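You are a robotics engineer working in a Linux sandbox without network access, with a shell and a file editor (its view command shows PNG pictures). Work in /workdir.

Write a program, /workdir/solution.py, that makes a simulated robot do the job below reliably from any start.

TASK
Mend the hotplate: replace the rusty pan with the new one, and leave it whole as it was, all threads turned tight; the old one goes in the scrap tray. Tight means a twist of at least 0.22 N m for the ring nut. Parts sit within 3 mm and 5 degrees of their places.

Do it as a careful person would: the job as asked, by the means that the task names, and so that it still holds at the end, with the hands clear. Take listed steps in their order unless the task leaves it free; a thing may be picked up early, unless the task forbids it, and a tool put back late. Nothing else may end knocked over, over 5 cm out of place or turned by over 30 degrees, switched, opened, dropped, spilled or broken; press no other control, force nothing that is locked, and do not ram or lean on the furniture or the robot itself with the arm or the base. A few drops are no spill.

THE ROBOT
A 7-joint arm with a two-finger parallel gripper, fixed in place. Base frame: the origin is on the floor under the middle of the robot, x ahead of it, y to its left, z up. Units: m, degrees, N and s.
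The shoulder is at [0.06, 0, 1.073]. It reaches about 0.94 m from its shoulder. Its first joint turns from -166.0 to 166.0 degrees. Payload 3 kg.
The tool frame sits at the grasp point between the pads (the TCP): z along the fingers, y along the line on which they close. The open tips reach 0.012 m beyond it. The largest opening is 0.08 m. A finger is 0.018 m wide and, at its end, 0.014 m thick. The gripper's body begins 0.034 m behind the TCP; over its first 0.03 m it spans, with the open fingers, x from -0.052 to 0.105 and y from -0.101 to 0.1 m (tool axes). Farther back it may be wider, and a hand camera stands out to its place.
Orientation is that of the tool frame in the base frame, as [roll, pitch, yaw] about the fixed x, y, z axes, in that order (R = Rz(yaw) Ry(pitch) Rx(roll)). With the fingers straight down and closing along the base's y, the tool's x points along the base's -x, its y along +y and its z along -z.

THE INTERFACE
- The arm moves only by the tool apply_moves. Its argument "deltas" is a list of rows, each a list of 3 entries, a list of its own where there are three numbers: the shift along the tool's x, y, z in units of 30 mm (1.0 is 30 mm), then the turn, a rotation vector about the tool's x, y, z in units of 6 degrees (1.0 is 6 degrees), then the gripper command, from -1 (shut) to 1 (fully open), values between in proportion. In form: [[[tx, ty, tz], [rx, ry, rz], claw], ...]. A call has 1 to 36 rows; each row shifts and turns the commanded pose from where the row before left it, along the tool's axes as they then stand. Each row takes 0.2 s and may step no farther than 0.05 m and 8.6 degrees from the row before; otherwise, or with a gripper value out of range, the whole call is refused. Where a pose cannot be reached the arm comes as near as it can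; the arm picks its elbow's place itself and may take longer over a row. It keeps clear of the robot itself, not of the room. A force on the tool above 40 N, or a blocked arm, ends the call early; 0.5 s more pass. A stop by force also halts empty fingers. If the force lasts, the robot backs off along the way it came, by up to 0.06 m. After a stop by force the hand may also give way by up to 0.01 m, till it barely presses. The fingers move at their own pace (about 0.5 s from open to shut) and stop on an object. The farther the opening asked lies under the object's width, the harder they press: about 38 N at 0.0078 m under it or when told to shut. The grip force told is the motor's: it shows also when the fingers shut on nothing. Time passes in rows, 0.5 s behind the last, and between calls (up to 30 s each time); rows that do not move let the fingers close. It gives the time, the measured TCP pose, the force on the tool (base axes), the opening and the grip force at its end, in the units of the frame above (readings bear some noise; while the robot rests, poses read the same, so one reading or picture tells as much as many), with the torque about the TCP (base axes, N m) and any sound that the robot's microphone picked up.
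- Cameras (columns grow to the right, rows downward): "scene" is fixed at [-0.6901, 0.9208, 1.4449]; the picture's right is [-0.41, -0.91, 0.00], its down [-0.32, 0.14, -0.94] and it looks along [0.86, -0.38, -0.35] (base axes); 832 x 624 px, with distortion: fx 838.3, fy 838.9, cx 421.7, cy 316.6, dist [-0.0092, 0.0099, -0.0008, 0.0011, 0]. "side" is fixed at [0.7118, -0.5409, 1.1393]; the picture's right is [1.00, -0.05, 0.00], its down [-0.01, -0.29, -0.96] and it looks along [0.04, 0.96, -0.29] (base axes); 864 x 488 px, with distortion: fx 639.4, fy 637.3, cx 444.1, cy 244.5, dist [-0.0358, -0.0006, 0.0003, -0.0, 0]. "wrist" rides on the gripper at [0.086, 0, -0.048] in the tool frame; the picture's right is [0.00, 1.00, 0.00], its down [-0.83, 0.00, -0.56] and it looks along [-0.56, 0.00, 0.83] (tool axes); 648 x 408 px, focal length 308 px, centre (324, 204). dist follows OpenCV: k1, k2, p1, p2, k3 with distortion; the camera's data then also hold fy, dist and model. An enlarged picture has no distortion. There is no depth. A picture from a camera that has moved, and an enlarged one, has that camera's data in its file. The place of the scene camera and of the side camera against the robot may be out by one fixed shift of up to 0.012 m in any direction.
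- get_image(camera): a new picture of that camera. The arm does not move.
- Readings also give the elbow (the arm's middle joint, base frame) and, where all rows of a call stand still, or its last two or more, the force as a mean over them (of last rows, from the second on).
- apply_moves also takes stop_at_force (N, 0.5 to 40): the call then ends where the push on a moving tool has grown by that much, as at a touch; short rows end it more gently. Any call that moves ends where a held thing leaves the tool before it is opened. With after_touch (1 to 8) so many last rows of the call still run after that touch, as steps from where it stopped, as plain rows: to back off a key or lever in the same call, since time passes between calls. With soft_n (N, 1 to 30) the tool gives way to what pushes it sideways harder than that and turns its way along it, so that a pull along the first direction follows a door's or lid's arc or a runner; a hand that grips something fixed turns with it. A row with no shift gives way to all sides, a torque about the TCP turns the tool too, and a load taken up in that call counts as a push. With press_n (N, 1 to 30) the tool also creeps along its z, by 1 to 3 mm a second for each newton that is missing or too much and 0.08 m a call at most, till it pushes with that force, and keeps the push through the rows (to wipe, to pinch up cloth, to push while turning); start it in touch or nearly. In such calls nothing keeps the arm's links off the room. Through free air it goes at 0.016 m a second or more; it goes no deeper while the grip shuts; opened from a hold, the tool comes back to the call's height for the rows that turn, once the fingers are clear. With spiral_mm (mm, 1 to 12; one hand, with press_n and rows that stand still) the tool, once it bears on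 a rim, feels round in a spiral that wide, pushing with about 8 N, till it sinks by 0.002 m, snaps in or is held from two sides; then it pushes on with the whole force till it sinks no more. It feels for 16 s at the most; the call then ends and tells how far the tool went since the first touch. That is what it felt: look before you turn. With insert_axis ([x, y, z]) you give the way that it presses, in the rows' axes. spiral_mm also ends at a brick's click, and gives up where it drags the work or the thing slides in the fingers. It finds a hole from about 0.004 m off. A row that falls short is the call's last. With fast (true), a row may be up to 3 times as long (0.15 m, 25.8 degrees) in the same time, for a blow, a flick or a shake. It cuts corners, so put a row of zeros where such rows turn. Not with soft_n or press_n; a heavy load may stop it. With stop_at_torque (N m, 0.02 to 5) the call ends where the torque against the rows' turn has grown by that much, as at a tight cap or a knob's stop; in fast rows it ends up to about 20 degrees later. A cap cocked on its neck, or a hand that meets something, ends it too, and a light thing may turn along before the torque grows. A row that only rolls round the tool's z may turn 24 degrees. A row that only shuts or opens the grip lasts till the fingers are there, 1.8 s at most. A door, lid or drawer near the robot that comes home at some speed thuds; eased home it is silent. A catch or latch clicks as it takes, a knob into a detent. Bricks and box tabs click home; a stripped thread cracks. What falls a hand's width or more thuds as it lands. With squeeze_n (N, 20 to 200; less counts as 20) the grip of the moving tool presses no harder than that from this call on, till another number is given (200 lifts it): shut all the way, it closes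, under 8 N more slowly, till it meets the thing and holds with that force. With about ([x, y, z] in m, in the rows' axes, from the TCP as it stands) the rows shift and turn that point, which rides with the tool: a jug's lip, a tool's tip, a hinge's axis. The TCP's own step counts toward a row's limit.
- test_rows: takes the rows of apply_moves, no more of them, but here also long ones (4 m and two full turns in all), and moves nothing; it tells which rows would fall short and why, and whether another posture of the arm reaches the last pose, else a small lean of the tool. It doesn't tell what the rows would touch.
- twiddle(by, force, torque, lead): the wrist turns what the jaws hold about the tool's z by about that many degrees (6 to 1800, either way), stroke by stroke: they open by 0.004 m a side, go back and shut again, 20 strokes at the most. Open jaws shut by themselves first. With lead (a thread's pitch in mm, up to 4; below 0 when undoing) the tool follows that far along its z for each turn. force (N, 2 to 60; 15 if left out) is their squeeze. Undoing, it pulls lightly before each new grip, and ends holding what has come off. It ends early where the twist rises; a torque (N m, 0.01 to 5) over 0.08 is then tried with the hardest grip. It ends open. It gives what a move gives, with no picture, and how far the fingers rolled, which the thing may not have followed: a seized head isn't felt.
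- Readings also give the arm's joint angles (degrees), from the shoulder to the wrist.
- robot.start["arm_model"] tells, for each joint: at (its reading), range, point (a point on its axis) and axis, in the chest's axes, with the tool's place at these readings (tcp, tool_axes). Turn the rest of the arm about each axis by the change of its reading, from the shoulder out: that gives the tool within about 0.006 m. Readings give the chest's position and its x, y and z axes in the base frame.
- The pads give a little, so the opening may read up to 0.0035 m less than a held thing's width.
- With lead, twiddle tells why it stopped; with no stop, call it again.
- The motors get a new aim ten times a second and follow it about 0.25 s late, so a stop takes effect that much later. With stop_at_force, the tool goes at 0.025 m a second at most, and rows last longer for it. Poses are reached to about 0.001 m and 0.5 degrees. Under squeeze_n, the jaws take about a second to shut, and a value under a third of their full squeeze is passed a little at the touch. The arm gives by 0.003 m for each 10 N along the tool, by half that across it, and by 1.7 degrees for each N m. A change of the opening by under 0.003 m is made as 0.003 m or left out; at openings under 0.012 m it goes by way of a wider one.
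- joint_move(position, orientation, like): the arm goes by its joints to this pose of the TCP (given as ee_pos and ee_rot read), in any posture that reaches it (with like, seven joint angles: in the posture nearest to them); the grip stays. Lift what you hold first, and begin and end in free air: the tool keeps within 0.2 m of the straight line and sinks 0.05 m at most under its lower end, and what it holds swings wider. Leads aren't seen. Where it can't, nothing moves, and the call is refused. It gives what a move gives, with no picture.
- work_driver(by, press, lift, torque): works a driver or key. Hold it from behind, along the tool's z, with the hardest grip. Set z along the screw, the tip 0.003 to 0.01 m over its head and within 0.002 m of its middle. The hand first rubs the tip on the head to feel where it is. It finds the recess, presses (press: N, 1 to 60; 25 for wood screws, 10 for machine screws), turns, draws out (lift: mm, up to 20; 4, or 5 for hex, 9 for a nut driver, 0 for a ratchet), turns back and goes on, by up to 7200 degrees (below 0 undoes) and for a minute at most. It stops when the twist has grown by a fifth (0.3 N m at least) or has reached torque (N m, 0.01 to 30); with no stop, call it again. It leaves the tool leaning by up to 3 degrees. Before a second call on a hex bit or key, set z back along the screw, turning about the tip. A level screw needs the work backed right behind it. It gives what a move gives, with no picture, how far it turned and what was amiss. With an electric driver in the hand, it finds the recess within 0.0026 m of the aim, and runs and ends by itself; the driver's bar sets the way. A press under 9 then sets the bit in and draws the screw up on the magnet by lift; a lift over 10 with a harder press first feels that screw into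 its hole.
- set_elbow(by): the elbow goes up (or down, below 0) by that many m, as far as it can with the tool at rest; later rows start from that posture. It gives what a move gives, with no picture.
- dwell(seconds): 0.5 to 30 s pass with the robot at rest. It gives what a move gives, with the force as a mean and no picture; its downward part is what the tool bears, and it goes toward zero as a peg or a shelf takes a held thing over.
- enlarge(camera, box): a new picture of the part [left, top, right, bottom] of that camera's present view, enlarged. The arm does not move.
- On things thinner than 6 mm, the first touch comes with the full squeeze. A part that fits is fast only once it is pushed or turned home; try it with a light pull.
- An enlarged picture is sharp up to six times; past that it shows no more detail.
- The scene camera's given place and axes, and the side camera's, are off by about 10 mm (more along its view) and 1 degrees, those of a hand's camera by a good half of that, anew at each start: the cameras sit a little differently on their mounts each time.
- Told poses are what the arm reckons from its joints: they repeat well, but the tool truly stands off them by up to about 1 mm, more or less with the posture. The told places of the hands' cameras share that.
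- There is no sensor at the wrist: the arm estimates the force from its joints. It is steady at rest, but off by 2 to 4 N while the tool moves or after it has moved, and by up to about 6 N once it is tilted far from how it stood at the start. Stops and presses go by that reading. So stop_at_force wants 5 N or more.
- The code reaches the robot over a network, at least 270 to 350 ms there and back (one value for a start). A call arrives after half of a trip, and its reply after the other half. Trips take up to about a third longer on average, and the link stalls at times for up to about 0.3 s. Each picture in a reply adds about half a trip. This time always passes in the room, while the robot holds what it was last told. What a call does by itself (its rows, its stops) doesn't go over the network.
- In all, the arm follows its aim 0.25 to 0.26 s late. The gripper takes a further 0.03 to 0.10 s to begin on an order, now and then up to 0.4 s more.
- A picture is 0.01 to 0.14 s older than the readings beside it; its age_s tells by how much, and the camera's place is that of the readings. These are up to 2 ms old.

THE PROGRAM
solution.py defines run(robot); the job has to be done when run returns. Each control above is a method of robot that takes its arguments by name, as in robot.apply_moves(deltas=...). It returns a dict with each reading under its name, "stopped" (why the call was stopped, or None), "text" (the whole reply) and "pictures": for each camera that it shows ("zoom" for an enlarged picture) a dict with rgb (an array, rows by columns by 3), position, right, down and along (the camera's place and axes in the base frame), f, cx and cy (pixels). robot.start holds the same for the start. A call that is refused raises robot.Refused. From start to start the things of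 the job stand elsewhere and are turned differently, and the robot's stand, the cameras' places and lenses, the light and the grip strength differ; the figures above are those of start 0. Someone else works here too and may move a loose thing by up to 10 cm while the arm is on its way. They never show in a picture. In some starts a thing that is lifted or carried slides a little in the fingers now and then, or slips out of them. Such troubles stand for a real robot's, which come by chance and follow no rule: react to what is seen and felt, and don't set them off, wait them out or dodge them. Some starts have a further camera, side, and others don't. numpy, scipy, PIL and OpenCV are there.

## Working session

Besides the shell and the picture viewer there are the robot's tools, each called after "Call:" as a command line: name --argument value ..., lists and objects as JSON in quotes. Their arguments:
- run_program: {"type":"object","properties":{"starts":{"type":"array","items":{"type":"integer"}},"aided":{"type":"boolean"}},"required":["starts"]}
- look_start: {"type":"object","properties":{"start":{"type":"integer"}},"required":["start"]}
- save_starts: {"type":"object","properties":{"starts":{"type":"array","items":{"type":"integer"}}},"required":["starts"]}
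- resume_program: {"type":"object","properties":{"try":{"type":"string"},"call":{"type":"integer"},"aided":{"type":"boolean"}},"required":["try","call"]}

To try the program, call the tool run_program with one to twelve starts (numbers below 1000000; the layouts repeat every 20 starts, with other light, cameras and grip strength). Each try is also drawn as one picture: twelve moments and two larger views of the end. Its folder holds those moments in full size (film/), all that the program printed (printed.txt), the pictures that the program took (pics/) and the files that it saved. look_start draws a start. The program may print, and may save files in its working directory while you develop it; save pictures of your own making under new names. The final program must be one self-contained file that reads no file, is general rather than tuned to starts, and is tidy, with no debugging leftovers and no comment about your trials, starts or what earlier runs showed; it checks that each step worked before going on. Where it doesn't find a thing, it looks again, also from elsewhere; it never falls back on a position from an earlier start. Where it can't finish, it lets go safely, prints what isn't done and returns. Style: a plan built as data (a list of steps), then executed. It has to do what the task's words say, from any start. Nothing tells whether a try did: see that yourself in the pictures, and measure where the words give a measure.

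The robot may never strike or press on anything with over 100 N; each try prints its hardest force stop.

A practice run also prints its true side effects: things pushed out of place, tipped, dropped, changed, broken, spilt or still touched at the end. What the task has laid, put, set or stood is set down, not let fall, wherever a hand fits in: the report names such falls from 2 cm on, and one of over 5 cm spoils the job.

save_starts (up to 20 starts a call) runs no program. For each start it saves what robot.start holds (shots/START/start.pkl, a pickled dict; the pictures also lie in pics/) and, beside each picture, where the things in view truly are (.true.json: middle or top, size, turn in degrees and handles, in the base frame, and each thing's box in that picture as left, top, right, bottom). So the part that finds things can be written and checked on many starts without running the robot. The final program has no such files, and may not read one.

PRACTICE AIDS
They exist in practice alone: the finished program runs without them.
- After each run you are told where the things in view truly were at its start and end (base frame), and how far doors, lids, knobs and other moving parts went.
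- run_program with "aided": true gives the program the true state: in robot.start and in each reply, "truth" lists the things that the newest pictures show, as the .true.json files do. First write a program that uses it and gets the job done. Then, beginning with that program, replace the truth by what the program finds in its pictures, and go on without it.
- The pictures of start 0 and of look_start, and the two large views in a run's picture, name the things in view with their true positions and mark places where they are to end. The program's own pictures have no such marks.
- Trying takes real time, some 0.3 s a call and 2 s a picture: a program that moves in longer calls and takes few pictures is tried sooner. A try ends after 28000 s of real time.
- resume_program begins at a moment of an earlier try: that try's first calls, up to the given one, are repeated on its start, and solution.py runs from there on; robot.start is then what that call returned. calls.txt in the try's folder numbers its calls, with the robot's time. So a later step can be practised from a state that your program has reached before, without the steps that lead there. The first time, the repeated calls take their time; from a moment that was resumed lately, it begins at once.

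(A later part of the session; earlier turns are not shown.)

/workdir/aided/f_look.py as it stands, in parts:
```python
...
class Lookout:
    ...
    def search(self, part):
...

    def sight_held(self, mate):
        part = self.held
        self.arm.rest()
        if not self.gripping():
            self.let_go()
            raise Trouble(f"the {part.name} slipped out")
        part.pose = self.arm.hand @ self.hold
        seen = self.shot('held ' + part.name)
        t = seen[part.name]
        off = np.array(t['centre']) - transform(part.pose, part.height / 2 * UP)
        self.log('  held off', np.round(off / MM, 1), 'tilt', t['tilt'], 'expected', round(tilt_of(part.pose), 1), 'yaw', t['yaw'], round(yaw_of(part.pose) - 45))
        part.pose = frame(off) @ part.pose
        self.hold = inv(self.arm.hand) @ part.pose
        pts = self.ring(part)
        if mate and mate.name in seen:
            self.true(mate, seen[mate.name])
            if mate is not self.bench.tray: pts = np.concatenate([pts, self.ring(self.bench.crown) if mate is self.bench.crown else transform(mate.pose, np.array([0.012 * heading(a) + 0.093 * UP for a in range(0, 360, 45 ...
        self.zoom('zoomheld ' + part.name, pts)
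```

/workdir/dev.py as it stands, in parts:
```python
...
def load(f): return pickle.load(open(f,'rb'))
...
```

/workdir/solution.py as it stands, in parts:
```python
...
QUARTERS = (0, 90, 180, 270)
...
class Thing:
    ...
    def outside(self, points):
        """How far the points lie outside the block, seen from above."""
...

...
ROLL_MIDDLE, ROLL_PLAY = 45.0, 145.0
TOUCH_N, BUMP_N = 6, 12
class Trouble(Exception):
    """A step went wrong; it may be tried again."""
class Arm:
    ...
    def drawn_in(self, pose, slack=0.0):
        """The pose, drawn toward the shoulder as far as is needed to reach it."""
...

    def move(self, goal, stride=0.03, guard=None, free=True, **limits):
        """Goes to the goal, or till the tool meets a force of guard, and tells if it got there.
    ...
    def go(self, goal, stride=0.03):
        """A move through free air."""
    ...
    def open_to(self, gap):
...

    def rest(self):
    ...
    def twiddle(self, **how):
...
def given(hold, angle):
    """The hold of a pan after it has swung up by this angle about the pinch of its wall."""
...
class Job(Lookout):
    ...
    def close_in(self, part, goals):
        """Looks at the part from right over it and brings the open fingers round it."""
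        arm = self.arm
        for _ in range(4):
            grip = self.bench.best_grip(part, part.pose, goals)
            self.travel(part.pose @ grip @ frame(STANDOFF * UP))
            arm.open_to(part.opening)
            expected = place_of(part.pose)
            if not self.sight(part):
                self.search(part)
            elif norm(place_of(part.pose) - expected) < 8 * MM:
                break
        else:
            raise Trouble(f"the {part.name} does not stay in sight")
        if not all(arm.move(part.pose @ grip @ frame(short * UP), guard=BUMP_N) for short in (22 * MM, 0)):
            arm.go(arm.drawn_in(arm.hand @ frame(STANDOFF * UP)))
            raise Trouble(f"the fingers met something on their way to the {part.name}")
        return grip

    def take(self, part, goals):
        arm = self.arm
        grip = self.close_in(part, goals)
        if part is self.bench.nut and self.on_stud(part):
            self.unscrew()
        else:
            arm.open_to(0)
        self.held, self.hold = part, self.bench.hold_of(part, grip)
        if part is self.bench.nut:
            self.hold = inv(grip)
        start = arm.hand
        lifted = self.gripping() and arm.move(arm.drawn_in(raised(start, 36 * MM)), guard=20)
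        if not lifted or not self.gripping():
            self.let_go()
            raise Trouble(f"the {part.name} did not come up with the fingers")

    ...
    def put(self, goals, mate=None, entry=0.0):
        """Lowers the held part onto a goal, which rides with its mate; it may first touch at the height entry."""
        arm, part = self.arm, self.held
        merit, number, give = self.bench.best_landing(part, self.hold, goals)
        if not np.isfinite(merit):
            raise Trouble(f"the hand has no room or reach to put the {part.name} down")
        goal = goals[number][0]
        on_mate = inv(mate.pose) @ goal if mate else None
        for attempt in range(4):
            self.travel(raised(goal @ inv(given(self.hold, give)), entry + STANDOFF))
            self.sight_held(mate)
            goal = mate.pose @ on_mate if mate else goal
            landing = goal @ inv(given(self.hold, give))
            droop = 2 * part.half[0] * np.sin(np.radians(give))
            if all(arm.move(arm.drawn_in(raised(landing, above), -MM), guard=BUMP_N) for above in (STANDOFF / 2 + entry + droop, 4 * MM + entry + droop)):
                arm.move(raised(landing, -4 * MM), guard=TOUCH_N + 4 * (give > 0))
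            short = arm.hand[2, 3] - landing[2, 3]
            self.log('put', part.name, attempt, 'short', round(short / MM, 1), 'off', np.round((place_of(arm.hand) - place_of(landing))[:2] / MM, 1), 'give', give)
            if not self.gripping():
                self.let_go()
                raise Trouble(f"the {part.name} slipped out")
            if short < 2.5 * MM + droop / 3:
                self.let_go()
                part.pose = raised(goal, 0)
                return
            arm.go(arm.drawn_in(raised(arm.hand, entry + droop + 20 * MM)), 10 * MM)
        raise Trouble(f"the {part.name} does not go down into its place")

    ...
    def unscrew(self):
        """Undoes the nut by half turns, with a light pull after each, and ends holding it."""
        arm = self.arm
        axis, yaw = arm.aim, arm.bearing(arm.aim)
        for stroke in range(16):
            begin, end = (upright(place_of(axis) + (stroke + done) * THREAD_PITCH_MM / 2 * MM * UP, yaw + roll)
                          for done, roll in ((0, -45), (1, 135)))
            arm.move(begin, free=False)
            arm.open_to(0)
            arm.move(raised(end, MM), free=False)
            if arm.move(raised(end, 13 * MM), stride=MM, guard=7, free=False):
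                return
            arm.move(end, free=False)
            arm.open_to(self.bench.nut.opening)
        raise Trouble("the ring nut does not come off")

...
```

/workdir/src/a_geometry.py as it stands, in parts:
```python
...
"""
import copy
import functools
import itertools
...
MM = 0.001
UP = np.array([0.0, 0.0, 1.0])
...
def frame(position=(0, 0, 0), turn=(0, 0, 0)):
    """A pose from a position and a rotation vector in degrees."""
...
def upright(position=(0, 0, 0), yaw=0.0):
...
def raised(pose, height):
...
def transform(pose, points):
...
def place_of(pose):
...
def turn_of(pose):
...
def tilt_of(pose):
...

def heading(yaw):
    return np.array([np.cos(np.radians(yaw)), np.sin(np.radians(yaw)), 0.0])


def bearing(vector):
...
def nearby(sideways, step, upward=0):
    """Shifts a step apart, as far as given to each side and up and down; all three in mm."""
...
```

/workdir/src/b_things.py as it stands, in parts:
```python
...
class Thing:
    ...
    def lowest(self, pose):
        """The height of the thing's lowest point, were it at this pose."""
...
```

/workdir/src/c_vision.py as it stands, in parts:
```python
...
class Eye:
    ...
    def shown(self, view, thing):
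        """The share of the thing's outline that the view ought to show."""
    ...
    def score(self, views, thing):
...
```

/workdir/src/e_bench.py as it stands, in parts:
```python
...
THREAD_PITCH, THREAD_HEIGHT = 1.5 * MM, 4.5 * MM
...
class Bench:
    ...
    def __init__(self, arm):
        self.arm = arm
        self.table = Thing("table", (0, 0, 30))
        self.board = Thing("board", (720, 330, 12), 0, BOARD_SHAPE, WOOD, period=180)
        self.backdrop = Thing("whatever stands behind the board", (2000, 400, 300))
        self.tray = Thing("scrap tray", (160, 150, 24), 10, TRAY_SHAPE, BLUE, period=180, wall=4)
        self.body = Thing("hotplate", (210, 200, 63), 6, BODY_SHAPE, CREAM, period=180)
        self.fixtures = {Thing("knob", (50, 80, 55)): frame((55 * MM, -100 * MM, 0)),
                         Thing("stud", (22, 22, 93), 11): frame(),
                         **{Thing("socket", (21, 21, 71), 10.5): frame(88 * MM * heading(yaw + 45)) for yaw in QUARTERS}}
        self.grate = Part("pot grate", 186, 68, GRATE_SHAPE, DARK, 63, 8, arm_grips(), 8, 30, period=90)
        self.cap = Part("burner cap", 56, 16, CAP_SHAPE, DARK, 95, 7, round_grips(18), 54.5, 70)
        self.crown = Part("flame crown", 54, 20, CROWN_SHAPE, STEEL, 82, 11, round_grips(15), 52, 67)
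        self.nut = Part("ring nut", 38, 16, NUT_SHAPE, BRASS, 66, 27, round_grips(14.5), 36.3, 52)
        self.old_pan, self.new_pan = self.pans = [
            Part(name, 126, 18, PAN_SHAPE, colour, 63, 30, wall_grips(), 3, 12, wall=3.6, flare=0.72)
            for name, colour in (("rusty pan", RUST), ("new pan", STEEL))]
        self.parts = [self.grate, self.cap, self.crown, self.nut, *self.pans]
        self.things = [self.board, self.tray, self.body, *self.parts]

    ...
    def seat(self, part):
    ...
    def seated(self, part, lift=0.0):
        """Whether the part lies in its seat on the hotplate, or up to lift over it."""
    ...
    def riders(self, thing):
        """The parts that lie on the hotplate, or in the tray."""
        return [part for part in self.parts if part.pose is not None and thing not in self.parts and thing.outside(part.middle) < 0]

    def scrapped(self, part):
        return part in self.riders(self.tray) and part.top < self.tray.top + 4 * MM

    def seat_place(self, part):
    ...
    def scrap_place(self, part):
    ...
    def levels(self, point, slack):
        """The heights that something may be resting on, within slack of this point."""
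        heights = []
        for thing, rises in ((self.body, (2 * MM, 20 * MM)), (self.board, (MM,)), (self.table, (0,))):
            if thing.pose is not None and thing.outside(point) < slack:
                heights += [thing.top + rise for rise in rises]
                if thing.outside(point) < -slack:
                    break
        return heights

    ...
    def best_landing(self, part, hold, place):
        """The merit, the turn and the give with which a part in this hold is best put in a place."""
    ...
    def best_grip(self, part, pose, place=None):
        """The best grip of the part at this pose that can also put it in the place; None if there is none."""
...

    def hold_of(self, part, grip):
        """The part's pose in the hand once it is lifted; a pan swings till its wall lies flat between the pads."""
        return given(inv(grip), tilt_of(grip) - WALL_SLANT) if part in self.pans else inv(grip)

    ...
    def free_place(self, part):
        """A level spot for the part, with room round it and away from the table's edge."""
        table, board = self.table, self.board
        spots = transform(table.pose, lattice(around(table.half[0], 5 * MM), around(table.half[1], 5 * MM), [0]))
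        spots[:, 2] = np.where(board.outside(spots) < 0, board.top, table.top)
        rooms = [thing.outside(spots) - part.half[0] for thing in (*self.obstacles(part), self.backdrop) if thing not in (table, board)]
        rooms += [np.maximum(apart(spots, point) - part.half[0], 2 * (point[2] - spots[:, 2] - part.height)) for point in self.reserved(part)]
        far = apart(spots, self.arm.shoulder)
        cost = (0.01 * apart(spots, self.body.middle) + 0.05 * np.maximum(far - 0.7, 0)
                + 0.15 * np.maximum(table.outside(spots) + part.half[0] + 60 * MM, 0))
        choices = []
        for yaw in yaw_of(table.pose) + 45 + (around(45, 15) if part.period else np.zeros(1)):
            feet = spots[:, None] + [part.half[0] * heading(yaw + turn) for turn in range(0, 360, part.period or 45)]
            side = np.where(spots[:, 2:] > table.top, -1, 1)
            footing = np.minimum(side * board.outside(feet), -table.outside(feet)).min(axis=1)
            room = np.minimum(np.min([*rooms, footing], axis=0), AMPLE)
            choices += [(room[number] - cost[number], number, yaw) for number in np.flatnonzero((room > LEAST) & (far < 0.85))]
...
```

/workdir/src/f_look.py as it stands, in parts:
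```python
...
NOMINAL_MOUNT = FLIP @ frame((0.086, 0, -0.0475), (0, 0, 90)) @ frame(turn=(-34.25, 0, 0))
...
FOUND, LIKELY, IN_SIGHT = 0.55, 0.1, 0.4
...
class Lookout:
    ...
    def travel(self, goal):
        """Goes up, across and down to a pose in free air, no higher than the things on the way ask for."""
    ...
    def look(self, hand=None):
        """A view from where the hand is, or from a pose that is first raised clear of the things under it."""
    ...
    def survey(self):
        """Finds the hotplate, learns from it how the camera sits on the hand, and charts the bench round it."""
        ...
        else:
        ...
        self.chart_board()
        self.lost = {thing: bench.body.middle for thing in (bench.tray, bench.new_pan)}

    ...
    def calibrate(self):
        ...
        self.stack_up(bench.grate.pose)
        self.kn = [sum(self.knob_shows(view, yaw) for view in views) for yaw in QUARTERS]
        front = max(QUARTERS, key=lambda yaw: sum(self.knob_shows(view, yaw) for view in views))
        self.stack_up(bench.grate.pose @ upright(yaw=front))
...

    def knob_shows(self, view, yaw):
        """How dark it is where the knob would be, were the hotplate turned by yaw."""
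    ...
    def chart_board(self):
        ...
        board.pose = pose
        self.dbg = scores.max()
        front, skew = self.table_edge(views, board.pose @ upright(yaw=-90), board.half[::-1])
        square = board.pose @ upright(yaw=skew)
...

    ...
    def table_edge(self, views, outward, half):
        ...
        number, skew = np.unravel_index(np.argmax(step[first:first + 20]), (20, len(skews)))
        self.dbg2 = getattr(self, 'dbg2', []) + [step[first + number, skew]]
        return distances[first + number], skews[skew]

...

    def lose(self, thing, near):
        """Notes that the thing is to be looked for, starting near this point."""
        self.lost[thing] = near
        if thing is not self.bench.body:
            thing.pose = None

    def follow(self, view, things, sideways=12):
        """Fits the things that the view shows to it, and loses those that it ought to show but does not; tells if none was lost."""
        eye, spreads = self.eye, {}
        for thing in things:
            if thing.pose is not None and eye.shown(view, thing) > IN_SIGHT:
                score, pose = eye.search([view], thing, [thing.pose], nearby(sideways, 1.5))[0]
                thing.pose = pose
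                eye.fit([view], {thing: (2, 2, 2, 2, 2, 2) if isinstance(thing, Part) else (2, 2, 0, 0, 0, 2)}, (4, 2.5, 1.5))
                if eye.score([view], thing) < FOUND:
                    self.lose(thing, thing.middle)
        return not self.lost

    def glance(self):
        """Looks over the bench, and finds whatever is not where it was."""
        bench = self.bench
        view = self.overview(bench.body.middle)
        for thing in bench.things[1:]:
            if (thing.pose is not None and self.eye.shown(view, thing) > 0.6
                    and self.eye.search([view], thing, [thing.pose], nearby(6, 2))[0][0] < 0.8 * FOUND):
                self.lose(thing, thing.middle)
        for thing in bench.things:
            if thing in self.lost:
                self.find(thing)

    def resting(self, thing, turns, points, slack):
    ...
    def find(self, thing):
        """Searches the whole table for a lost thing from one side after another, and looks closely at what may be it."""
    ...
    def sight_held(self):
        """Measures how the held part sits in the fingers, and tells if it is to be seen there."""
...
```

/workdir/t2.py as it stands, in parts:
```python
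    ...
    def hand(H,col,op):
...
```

View /tmp/a.png

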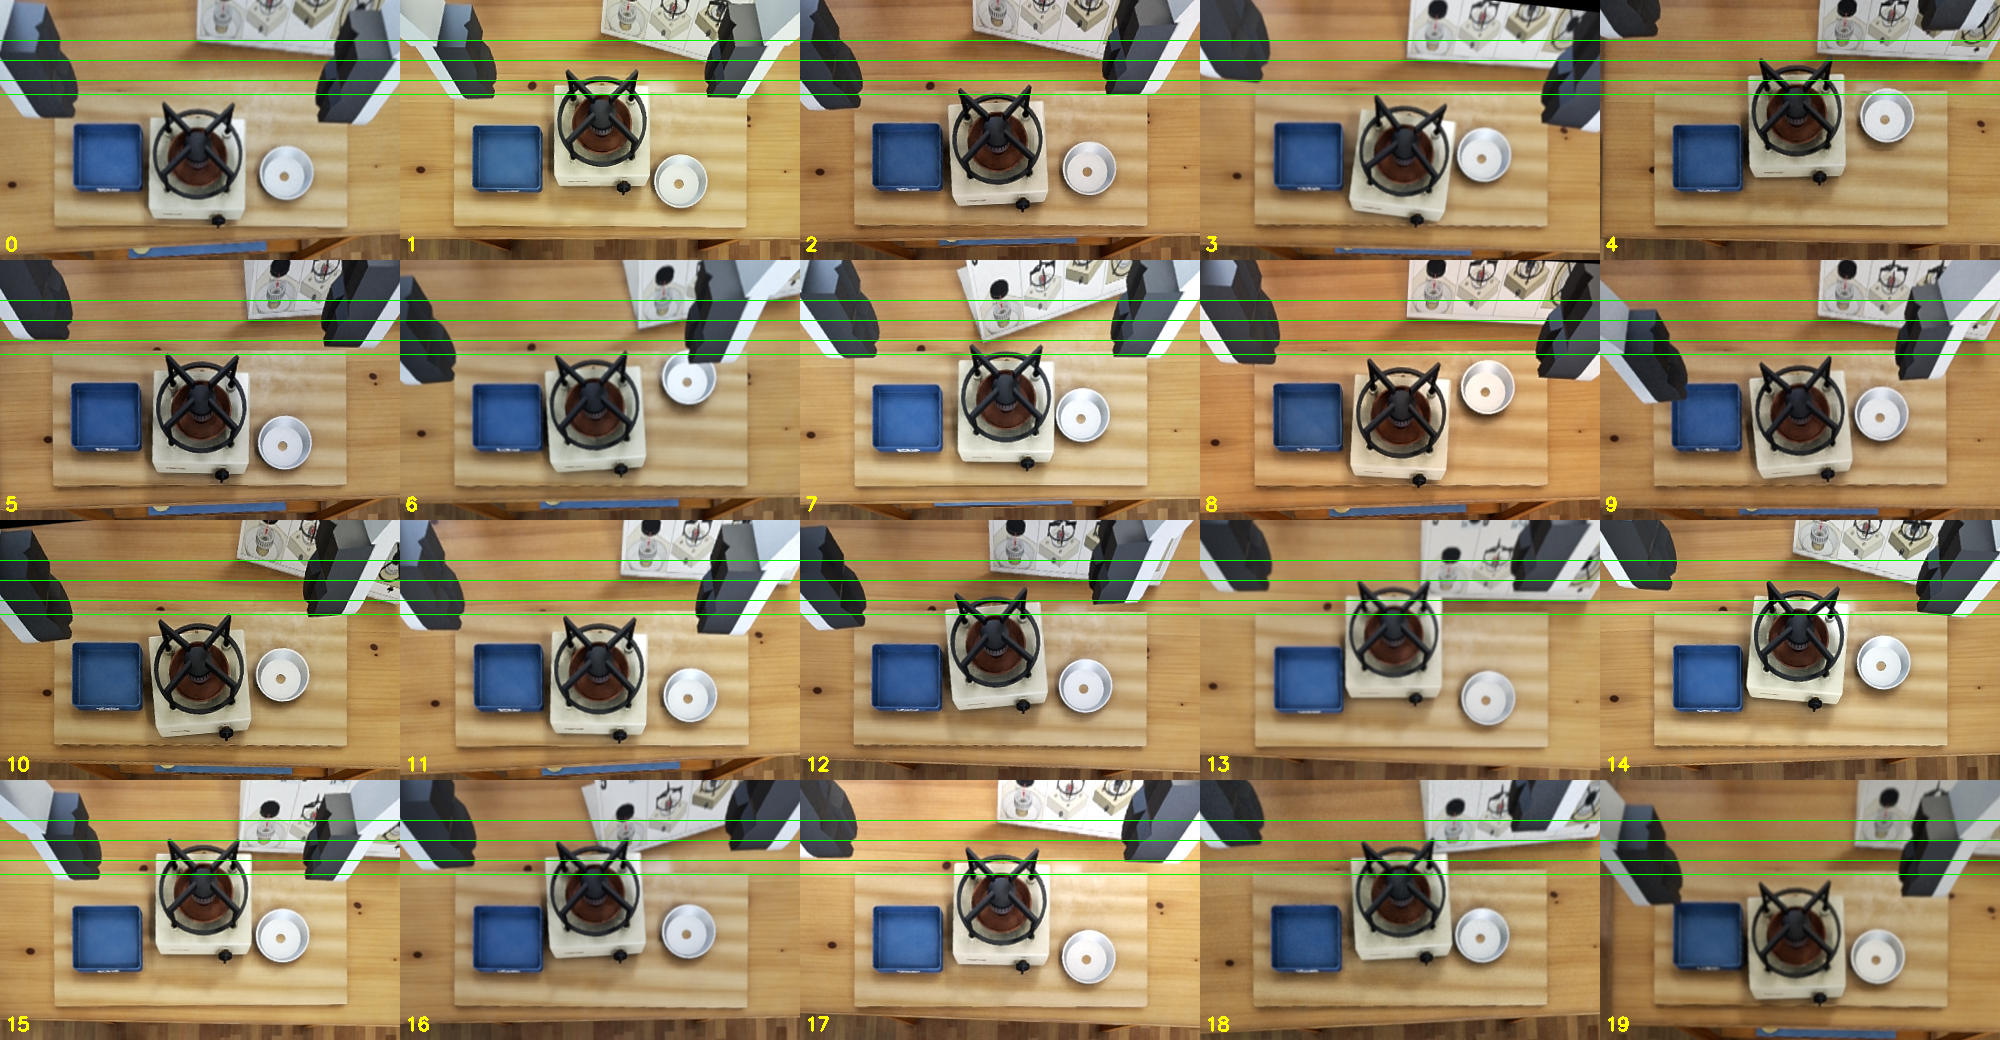

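```bash
cd /workdir; cp src/g_job.py old/g_job_old.py; cat > src/g_job.py <<'E'


# ------------------------------------------------------------------------------------------ the job

STANDOFF, HOVER, LIFT = 60 * MM, 35 * MM, 36 * MM
TIGHT_NM = 0.35


class Job(Lookout):
    """The skills that the plan's steps call on, and the checks that say whether a step is done."""

    def __init__(self, robot):
        super().__init__(robot)
        self.tightened = False

    # ---- taking

    def close_in(self, part, place=None):
        """Looks at the part from right over it, brings the open fingers round it, and gives the grip."""
        arm = self.arm
        arm.open_to(part.opening)
        for _ in range(4):
            grip = self.bench.best_grip(part, part.pose, place)
            if grip is None:
                raise Trouble(f"the hand has no room to take the {part.name}")
            expected = part.pose @ grip
            self.follow(self.look(expected @ frame(STANDOFF * UP)), part)
            grip = self.bench.nearest_grip(part, expected)
            if near(part.pose @ grip, expected, 5 * MM, 5):
                break
        if not all(arm.move(arm.drawn_in(part.pose @ grip @ frame(short * UP), -MM), guard=BUMP_N) for short in (22 * MM, 0)):
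            self.draw_back()
            self.lose(part, part.middle)
            raise Trouble(f"the fingers met something on their way to the {part.name}")
        return grip

    def take(self, part, place):
        arm, bench = self.arm, self.bench
        grip = self.close_in(part, place)
        if part is bench.nut and bench.seated(part, THREAD_HEIGHT):
            self.unscrew()
        else:
            arm.open_to(0)
        self.held, self.hold, part.pose = part, bench.hold_of(part, grip), None
        if not (self.gripping() and arm.move(arm.drawn_in(raised(arm.hand, LIFT), -MM), guard=20)):
            self.let_go()
            self.lose(part, place_of(arm.hand))
            raise Trouble(f"the {part.name} did not come up with the fingers")

    def unscrew(self):
        """Undoes the nut by half turns, with a light pull after each, and ends holding it."""
        arm, self.tightened = self.arm, False
        axis, yaw = place_of(arm.aim), arm.bearing(arm.aim)
        for stroke in range(12):
            begin, end = (upright(axis + min((stroke + done) * THREAD_PITCH / 2, THREAD_HEIGHT + MM) * UP, yaw + roll)
                          for done, roll in ((0, ROLL_MIDDLE - 90), (1, ROLL_MIDDLE + 90)))
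            arm.move(begin, free=False)
            arm.open_to(0)
            arm.move(raised(end, MM), free=False)
            if arm.move(raised(end, 13 * MM), stride=MM, guard=7, free=False):
                return
            arm.move(end, free=False)
            arm.open_to(self.bench.nut.opening)
        self.draw_back()
        raise Trouble("the ring nut does not come off")

    def gripping(self):
        return self.arm.gap > 0.4 * self.held.width

    # ---- putting

    def line_up(self, place):
        """Holds the part over the place and looks at both; gives the hand's pose at the landing, and the part's droop under it."""
        part, landing = self.held, None
        for _ in range(4):
            merit, yaw, give = self.bench.best_landing(part, self.hold, place)
            if not np.isfinite(merit):
                raise Trouble(f"the hand has no room to put the {part.name} down")
            aimed, landing = landing, place.pose(yaw) @ inv(given(self.hold, give))
            droop = max(part.lowest(place.pose(yaw)) - part.lowest(landing @ self.hold), 0)
            if aimed is not None and near(aimed, landing, 3 * MM, 3):
                break
            self.travel(raised(landing, place.entry + droop + HOVER))
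            self.sight_held()
            if place.mate and self.eye.shown(self.view, place.mate) > IN_SIGHT:
                self.follow(self.view, place.mate)
        return landing, droop

    def put(self, place):
        """Lowers the held part till it touches; lets go of it if it has come all the way down, and looks how it lies."""
        arm, part = self.arm, self.held
        landing, droop = self.line_up(place)
        if all(arm.move(arm.drawn_in(raised(landing, place.entry + droop + over), -MM), guard=BUMP_N) for over in (HOVER / 2, 4 * MM)):
            arm.move(raised(landing, -4 * MM), guard=TOUCH_N + 4 * (droop > 2 * MM))
        if not self.gripping():
            raise Trouble(f"the {part.name} slipped out")
        if arm.hand[2, 3] - landing[2, 3] > 2.5 * MM + droop / 3:
            arm.go(arm.drawn_in(raised(landing, place.entry + droop + HOVER)), 10 * MM)
            raise Trouble(f"the {part.name} does not go down into its place")
        pose = min((place.pose(yaw) for yaw, _ in place.turns), key=lambda pose: norm(turn_of(inv(pose) @ landing @ self.hold)))
        self.let_go()
        part.pose = pose
        self.follow(self.look(), part)

    def let_go(self):
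        part, self.held = self.held, None
        self.arm.open_to(part.opening)
        self.draw_back()

    def draw_back(self):
        """Draws the open fingers back along their length."""
        arm = self.arm
        arm.move(arm.drawn_in(arm.hand @ frame(20 * MM * UP), -MM), guard=BUMP_N)
        arm.go(arm.drawn_in(arm.hand @ frame((STANDOFF - 20 * MM) * UP)))

    def carry(self, part, place):
        """Brings the part to the place, or to a free spot where the hand cannot get it there in one go."""
        bench = self.bench
        if self.held and self.held is not part:
            self.put(bench.free_place(self.held))
        if not self.held:
            if bench.best_grip(part, part.pose, place) is None:
                place = bench.free_place(part)
            self.take(part, place)
        elif not np.isfinite(bench.best_landing(part, self.hold, place)[0]):
            place = bench.free_place(part)
        self.put(place)

    # ---- skills

    def set_aside(self, part):
        self.carry(part, self.bench.free_place(part))

    def scrap(self, part):
        self.carry(part, self.bench.scrap_place(part))

    def fit(self, part):
        self.carry(part, self.bench.seat_place(part))

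    def tighten(self, part):
        """Runs the nut down its thread till it takes the full twist twice over."""
        self.close_in(part)
        stops = 0
        for _ in range(6):
            reading = self.arm.twiddle(by=720, lead=THREAD_PITCH / MM, torque=TIGHT_NM, force=30)
            stops = stops + 1 if "torque" in (reading["stopped"] or "") else 0
            if stops == 2:
                break
        self.arm.open_to(part.opening)
        self.draw_back()
        part.pose = raised(self.bench.seat(part), THREAD_HEIGHT / 2)
        self.follow(self.look(), part)
        self.tightened = stops == 2

    # ---- checks

    def fitted(self, part):
        return self.bench.seated(part, THREAD_HEIGHT * (part is self.bench.nut))

    def tight(self, part):
        return self.tightened and self.bench.seated(part)

    def out_of_the_way(self, part):
        """Whether the part is set aside, or all that belongs under it is as it should be."""
        bench = self.bench
        under = bench.stack[:bench.stack.index(part)]
        return bench.parked(part) or all(self.tight(other) if other is bench.nut else self.fitted(other) for other in under)

    def take_stock(self):
        """Brings up to date what is known of the bench and of the hand's load."""
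        self.arm.rest()
        if self.held and not self.gripping():
            self.lose(self.held, place_of(self.arm.hand))
            self.held = None
        if self.bench.table.pose is None:
            self.survey()
        self.glance()

    def leave(self):
        """Sets down whatever is still held, and lifts the hand clear."""
        for _ in range(3):
            with contextlib.suppress(Trouble):
                if self.held and self.gripping():
                    self.set_aside(self.held)
        self.arm.move(self.arm.drawn_in(raised(self.arm.hand, 0.1), 20 * MM), guard=BUMP_N)


# ------------------------------------------------------------------------------------------ the plan

Step = collections.namedtuple("Step", "words part skill done")
MOST_TRIES, MOST_TROUBLES = 12, 30


def make_plan(job):
    bench = job.bench
    return [
        Step("take off the pot grate", bench.grate, job.set_aside, job.out_of_the_way),
        Step("take off the burner cap", bench.cap, job.set_aside, job.out_of_the_way),
        Step("take off the flame crown", bench.crown, job.set_aside, job.out_of_the_way),
        Step("undo the ring nut", bench.nut, job.set_aside, job.out_of_the_way),
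        Step("put the rusty pan in the scrap tray", bench.old_pan, job.scrap, bench.scrapped),
        Step("fit the new pan", bench.new_pan, job.fit, job.fitted),
        Step("put the ring nut on its thread", bench.nut, job.fit, job.fitted),
        Step("tighten the ring nut", bench.nut, job.tighten, job.tight),
        Step("fit the flame crown", bench.crown, job.fit, job.fitted),
        Step("fit the burner cap", bench.cap, job.fit, job.fitted),
        Step("fit the pot grate", bench.grate, job.fit, job.fitted),
    ]


def run(robot):
    """Looks over the bench and works on the first step that is not done, till all are."""
    job = Job(robot)
    plan = make_plan(job)
    left, tries, troubles = plan, collections.Counter(), 0
    while left and troubles < MOST_TROUBLES and tries[left[0]] < MOST_TRIES:
        try:
            job.take_stock()
            left = list(itertools.dropwhile(lambda step: step.done(step.part), plan))
            if left:
                tries[left[0]] += 1
                left[0].skill(left[0].part)
        except (Trouble, robot.Refused) as trouble:
            troubles += 1
            print(f"Trouble: {trouble}.")
    job.leave()
    print("Not done: " + "; ".join(step.words for step in left) + "." if left else "The hotplate is mended.")
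E
python - <<'E'
p='/workdir/src/a_geometry.py'; s=open(p).read()
s=s.replace("import copy\n","import collections\nimport contextlib\nimport copy\n")
s=s.replace('''def heading(yaw):''','''def near(first, second, distance, angle):
    """Whether two poses lie within this distance and angle of each other."""
    return norm(place_of(first) - place_of(second)) < distance and norm(turn_of(inv(first) @ second)) < angle


def heading(yaw):''')
open(p,'w').write(s)

p='/workdir/src/e_bench.py'; s=open(p).read()
s=s.replace('''        self.parts = [self.grate''','''        self.stack = [self.new_pan, self.nut, self.crown, self.cap, self.grate]
        self.parts = [self.grate''')
s=s.replace('''    def scrapped(self, part):''','''    def parked(self, part):
        """Whether the part lies clear of the hotplate, the tray and the other parts."""
        return part.pose is not None and all(
            thing.outside(part.middle) > part.half[0] - 4 * MM for thing in self.things[1:] if thing is not part and thing.pose is not None)

    def scrapped(self, part):''')
s=s.replace("(self.body, (2 * MM, 20 * MM))","(self.body, MM * np.arange(2, 33, 10))")
s=s.replace('''    def hold_of(self''','''    def nearest_grip(self, part, hand):
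        """Of the grips of the part as it lies, the one most like this pose of the hand."""
        return max((grip for grip, _ in part.grips), key=lambda grip: np.trace((inv(hand) @ part.pose @ grip)[:3, :3])
                   - 10 * norm(place_of(hand) - place_of(part.pose @ grip)))

    def hold_of(self''')
s=s.replace("footing = np.minimum(side * board.outside(feet), -table.outside(feet)).min(axis=1)","footing = np.minimum(side * board.outside(feet), -table.outside(feet)).min(axis=1) - 4 * MM")
open(p,'w').write(s)

p='/workdir/src/f_look.py'; s=open(p).read()
s=s.replace("        self.dbg = scores.max()\n","").replace("        self.dbg2 = getattr(self, 'dbg2', []) + [step[first + number, skew]]\n","").replace("        self.kn = [sum(self.knob_shows(view, yaw) for view in views) for yaw in QUARTERS]\n","")
old=s[s.index("    def lose(self"):s.index("    def glance(self")]
new='''    def lose(self, thing, near):
        """Notes that the thing is to be looked for, starting near this point."""
        self.lost[thing] = near
        if isinstance(thing, Part):
            thing.pose = None

    @contextlib.contextmanager
    def with_riders(self, thing):
        """Whatever lies on the thing keeps its place on it while the thing's pose is put right."""
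        riders = {part: inv(thing.pose) @ part.pose for part in self.bench.riders(thing)}
        try:
            yield
        finally:
            for part, offset in riders.items():
                part.pose = thing.pose @ offset

    def follow(self, view, thing):
        """Fits a thing that may have moved a little to the view; it is lost if it does not show there."""
        pose = self.eye.search([view], thing, [thing.pose], nearby(12, 1.5))[0][1]
        with self.with_riders(thing):
            last, thing.pose = thing.pose, pose
            self.eye.fit([view], {thing: (2, 2, 2, 2, 2, 2) if isinstance(thing, Part) else (2, 2, 0, 0, 0, 2)}, (4, 2.5, 1.5))
            if self.eye.score([view], thing) < FOUND:
                thing.pose = last
                self.lose(thing, thing.middle)
                raise Trouble(f"the {thing.name} is not where it should be")

'''
s=s.replace(old,new)
s=s.replace('''            if thing in self.lost:
                self.find(thing)''','''            if thing in self.lost:
                with self.with_riders(thing):
                    self.find(thing)''')
s=s.replace('''        self.lost = {thing: bench.body.middle for thing in (bench.tray, bench.new_pan)}''','''        self.lost = dict.fromkeys((bench.tray, bench.new_pan), bench.body.middle)''')
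open(p,'w').write(s)
p='/workdir/src/e_bench.py'; s=open(p).read()
s=s.replace('''        return [part for part in self.parts if part.pose is not None and thing not in self.parts and thing.outside(part.middle) < 0]''','''        if thing in self.parts or thing.pose is None:
            return []
        return [part for part in self.parts if part.pose is not None and thing.outside(part.middle) < 0]''')
open(p,'w').write(s)
E
cat > devlog.py <<'E'


# ====================================================================== DEV LOGGING (not in the final program)
import pickle as _pickle, time as _time
np.set_printoptions(precision=1, suppress=True, linewidth=220)
_S = dict(n=0, t=0.0, truth={}, f=None, job=None)
_NAMES = {'board': 'maple pastry board'}
def _log(*a):
    if _S['f'] is None: _S['f'] = open('log.txt', 'w')
    print('%6.1f' % _S['t'], *a, file=_S['f'], flush=True)
class _Robot:
    def __init__(s, r):
        s._r = r; s.start = r.start; s.Refused = r.Refused
        if 'arm_model' not in s.start: s.start = dict(s.start, arm_model={'point': [[0.06, 0, 0]] * 2})
    def __getattr__(s, name):
        f = getattr(s._r, name)
        def call(**k):
            try: out = f(**k)
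            except s.Refused as e:
                _log('REFUSED', name, e); raise
            _S['calls'] = _S.get('calls', 0) + 1
            _S['t'] = out.get('time_s', _S['t'])
            if out.get('stopped') and name != 'get_image': _log('  stop[%d]' % _S['calls'], name, out['stopped'], np.array(out.get('ft_force')), 'gap', out.get('finger_gap'))
            if name == 'twiddle': _log('  twiddle', out.get('fingers rolled'), out['stopped'], out['moment'], out['ee_pos'])
            if 'sound' in out.get('text', '') or out.get('sound'): _log('  sound', out.get('sound') or [l for l in out['text'].splitlines() if 'sound' in l])
            if name == 'get_image':
                _S['truth'] = {t['name']: t for t in out.get('truth') or [] if 'centre' in t}; _S['pic'] = out['pictures']['wrist']
            return out
        return call
def _err(thing, pose=None):
    pose = thing.pose if pose is None else pose
    t = _S['truth'].get(_NAMES.get(thing.name, thing.name))
    if pose is None: return 'None'
    mid = transform(pose, thing.height / 2 * UP)
    return 'at %s tilt %.1f' % (mid / MM, tilt_of(pose)) + (' ERR %s' % ((mid - np.array(t['centre'])) / MM) if t else '')
def _wrap(cls, name, after=None, before=None):
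    f = getattr(cls, name)
    def g(self, *a, **k):
        if before: before(self, *a, **k)
        t = _time.process_time()
        try: r = f(self, *a, **k)
        except Trouble as e:
            if not getattr(e, 'logged', 0): _log('TROUBLE in', name, e); e.logged = 1
            raise
        _S['cpu'] = _time.process_time() - t
        if after: after(self, r, *a, **k)
        return r
    setattr(cls, name, g)
def _saved(self, view, *a):
    n = _S['n'] = _S['n'] + 1; p = _S['pic']
    cv2.imwrite('v%03d.png' % n, p['rgb'][:, :, ::-1])
    _pickle.dump(dict(hand=view.hand, gap=self.arm.gap, f=p['f'], cx=p['cx'], cy=p['cy'], truth=_S['truth'], mount=self.eye.mount, held=self.held and self.held.name, hold=self.hold, call=_S['calls'],
                      poses={t.name: t.pose for t in [*self.bench.things, self.bench.table, self.bench.backdrop]}, table=self.bench.table.half, lost={t.name: v for t, v in self.lost.items()}, tight=self.tightened), open('v%03d.pkl' % n, 'wb'))
def _sc(self, view, thing):
    return 'score %.2f shown %.2f' % (self.eye.score([view], thing), self.eye.shown(view, thing))
def _held(self, r):
    part = self.held; part.pose = self.view.hand @ self.hold; s = _sc(self, self.view, part); e = _err(part); part.pose = None
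    d = inv(_S['hold']) @ self.hold
    _log('  v%d held' % _S['n'], part.name, r, s, e, 'changed', (place_of(self.hold) - place_of(_S['hold'])) / MM, '%.1f' % norm(turn_of(d)))
def _glanced(self, view):
    _log('  v%d glance' % _S['n'], ' '.join('%s %.2f/%.2f' % (t.name.split()[-1], self.eye.search([view], t, [t.pose], nearby(6, 2))[0][0], self.eye.shown(view, t)) for t in self.bench.things[1:] if t.pose is not None))
_wrap(Lookout, 'look', _saved)
_wrap(Lookout, 'overview', lambda self, v, target, *a: _glanced(self, v) if not a and self.bench.table.pose is not None else None)
_wrap(Lookout, 'survey', lambda self, r: _log('survey: mount', (place_of(self.eye.mount) - place_of(NOMINAL_MOUNT)) / MM, 'body', _err(self.bench.body), 'board', _err(self.bench.board), 'table', self.bench.table.half / MM))
_wrap(Lookout, 'follow', lambda self, r, view, thing: _log('  v%d follow' % _S['n'], thing.name, _sc(self, view, thing), _err(thing)))
_wrap(Lookout, 'sight_held', _held, lambda self: _S.update(hold=self.hold))
_wrap(Lookout, 'lose', None, lambda self, thing, near: _log('  v%d LOSE' % _S['n'], thing.name))
_wrap(Lookout, 'examine', lambda self, r, thing, pose: _log('  v%d examine' % _S['n'], thing.name, r, 'score %.2f' % _S['pin'], _err(thing), 'cpu %.0f' % _S['cpu']))
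_wrap(Eye, 'pinpoint', lambda self, r, *a, **k: _S.update(pin=r))
for _n in ('set_aside', 'scrap', 'fit', 'tighten'):
    _wrap(Job, _n, None, lambda self, part, _n=_n: _log('STEP[%d]' % _S['calls'], _n, part.name))
_wrap(Job, 'close_in', lambda self, grip, part, *a: _log('  gripped at tilt %.0f roll %.0f off' % (tilt_of(self.arm.hand), self.arm.roll(self.arm.hand)), (place_of(self.arm.hand) - place_of(part.pose @ grip)) / MM))
_wrap(Job, 'take', lambda self, r, part, place: _log('  taken gap %.1f' % (self.arm.gap / MM)))
_wrap(Job, 'line_up', lambda self, r, place: (_S.update(landing=r[0]), _log('  lined up tilt %.0f roll %.0f droop %.1f' % (tilt_of(r[0]), self.arm.roll(r[0]), r[1] / MM))))
_wrap(Job, 'let_go', None, lambda self: _log('  let go, off', (place_of(self.arm.hand) - place_of(_S.get('landing', np.eye(4)))) / MM))
for _n in ('put', 'take_stock'): _wrap(Job, _n)
_run = run
def run(robot):
    t = _time.process_time()
    try: _run(_Robot(robot))
    finally: _log('END cpu %.0f' % (_time.process_time() - t), 'pictures', _S['n'])
E
cat > mk.sh <<'E'
cd /workdir
if [ "$1" = final ]; then cat src/*.py > solution.py; else cat src/*.py devlog.py $1 > solution.py; fi
python -c "import solution" && wc -l solution.py
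E
chmod +x mk.sh; ./mk.sh
```

```text
1423 solution.py
```

Call:
run_program --starts '[0]' --aided true

```text
start 0: the program ran to its end; ended at 991 s after 443 calls; force stops 0; side effects: none; picture: runs/022_start0/film.png
truly, at the start (base frame, m): hotplate middle [0.669, 0.31, 0.793], turned -49.0 degrees; new pan middle [0.817, 0.157, 0.756], turned -93.0 degrees; flame crown middle [0.67, 0.311, 0.839], turned -49.0 degrees; burner cap middle [0.67, 0.311, 0.85], turned -49.0 degrees; pot grate middle [0.67, 0.311, 0.844], turned -49.0 degrees; ring nut middle [0.67, 0.311, 0.821], turned -49.0 degrees; rusty pan middle [0.67, 0.311, 0.819], turned -49.0 degrees; scrap tray top [0.562, 0.497, 0.751], turned -48.0 degrees
truly, at the end (base frame, m): hotplate middle [0.667, 0.309, 0.793], turned -52.0 degrees; new pan middle [0.667, 0.311, 0.819], turned 177.0 degrees; flame crown middle [0.668, 0.31, 0.839], turned -45.0 degrees; burner cap middle [0.668, 0.309, 0.85], turned -49.0 degrees; pot grate middle [0.667, 0.31, 0.844], turned -51.0 degrees; ring nut middle [0.667, 0.31, 0.821], turned -28.0 degrees; rusty pan middle [0.562, 0.5, 0.76], turned 8.0 degrees; scrap tray top [0.563, 0.498, 0.751], turned -48.0 degrees
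Trouble: the ring nut is not where it should be.
Trouble: the ring nut did not come up with the fingers.
Trouble: the ring nut did not come up with the fingers.
The hotplate is mended.
```

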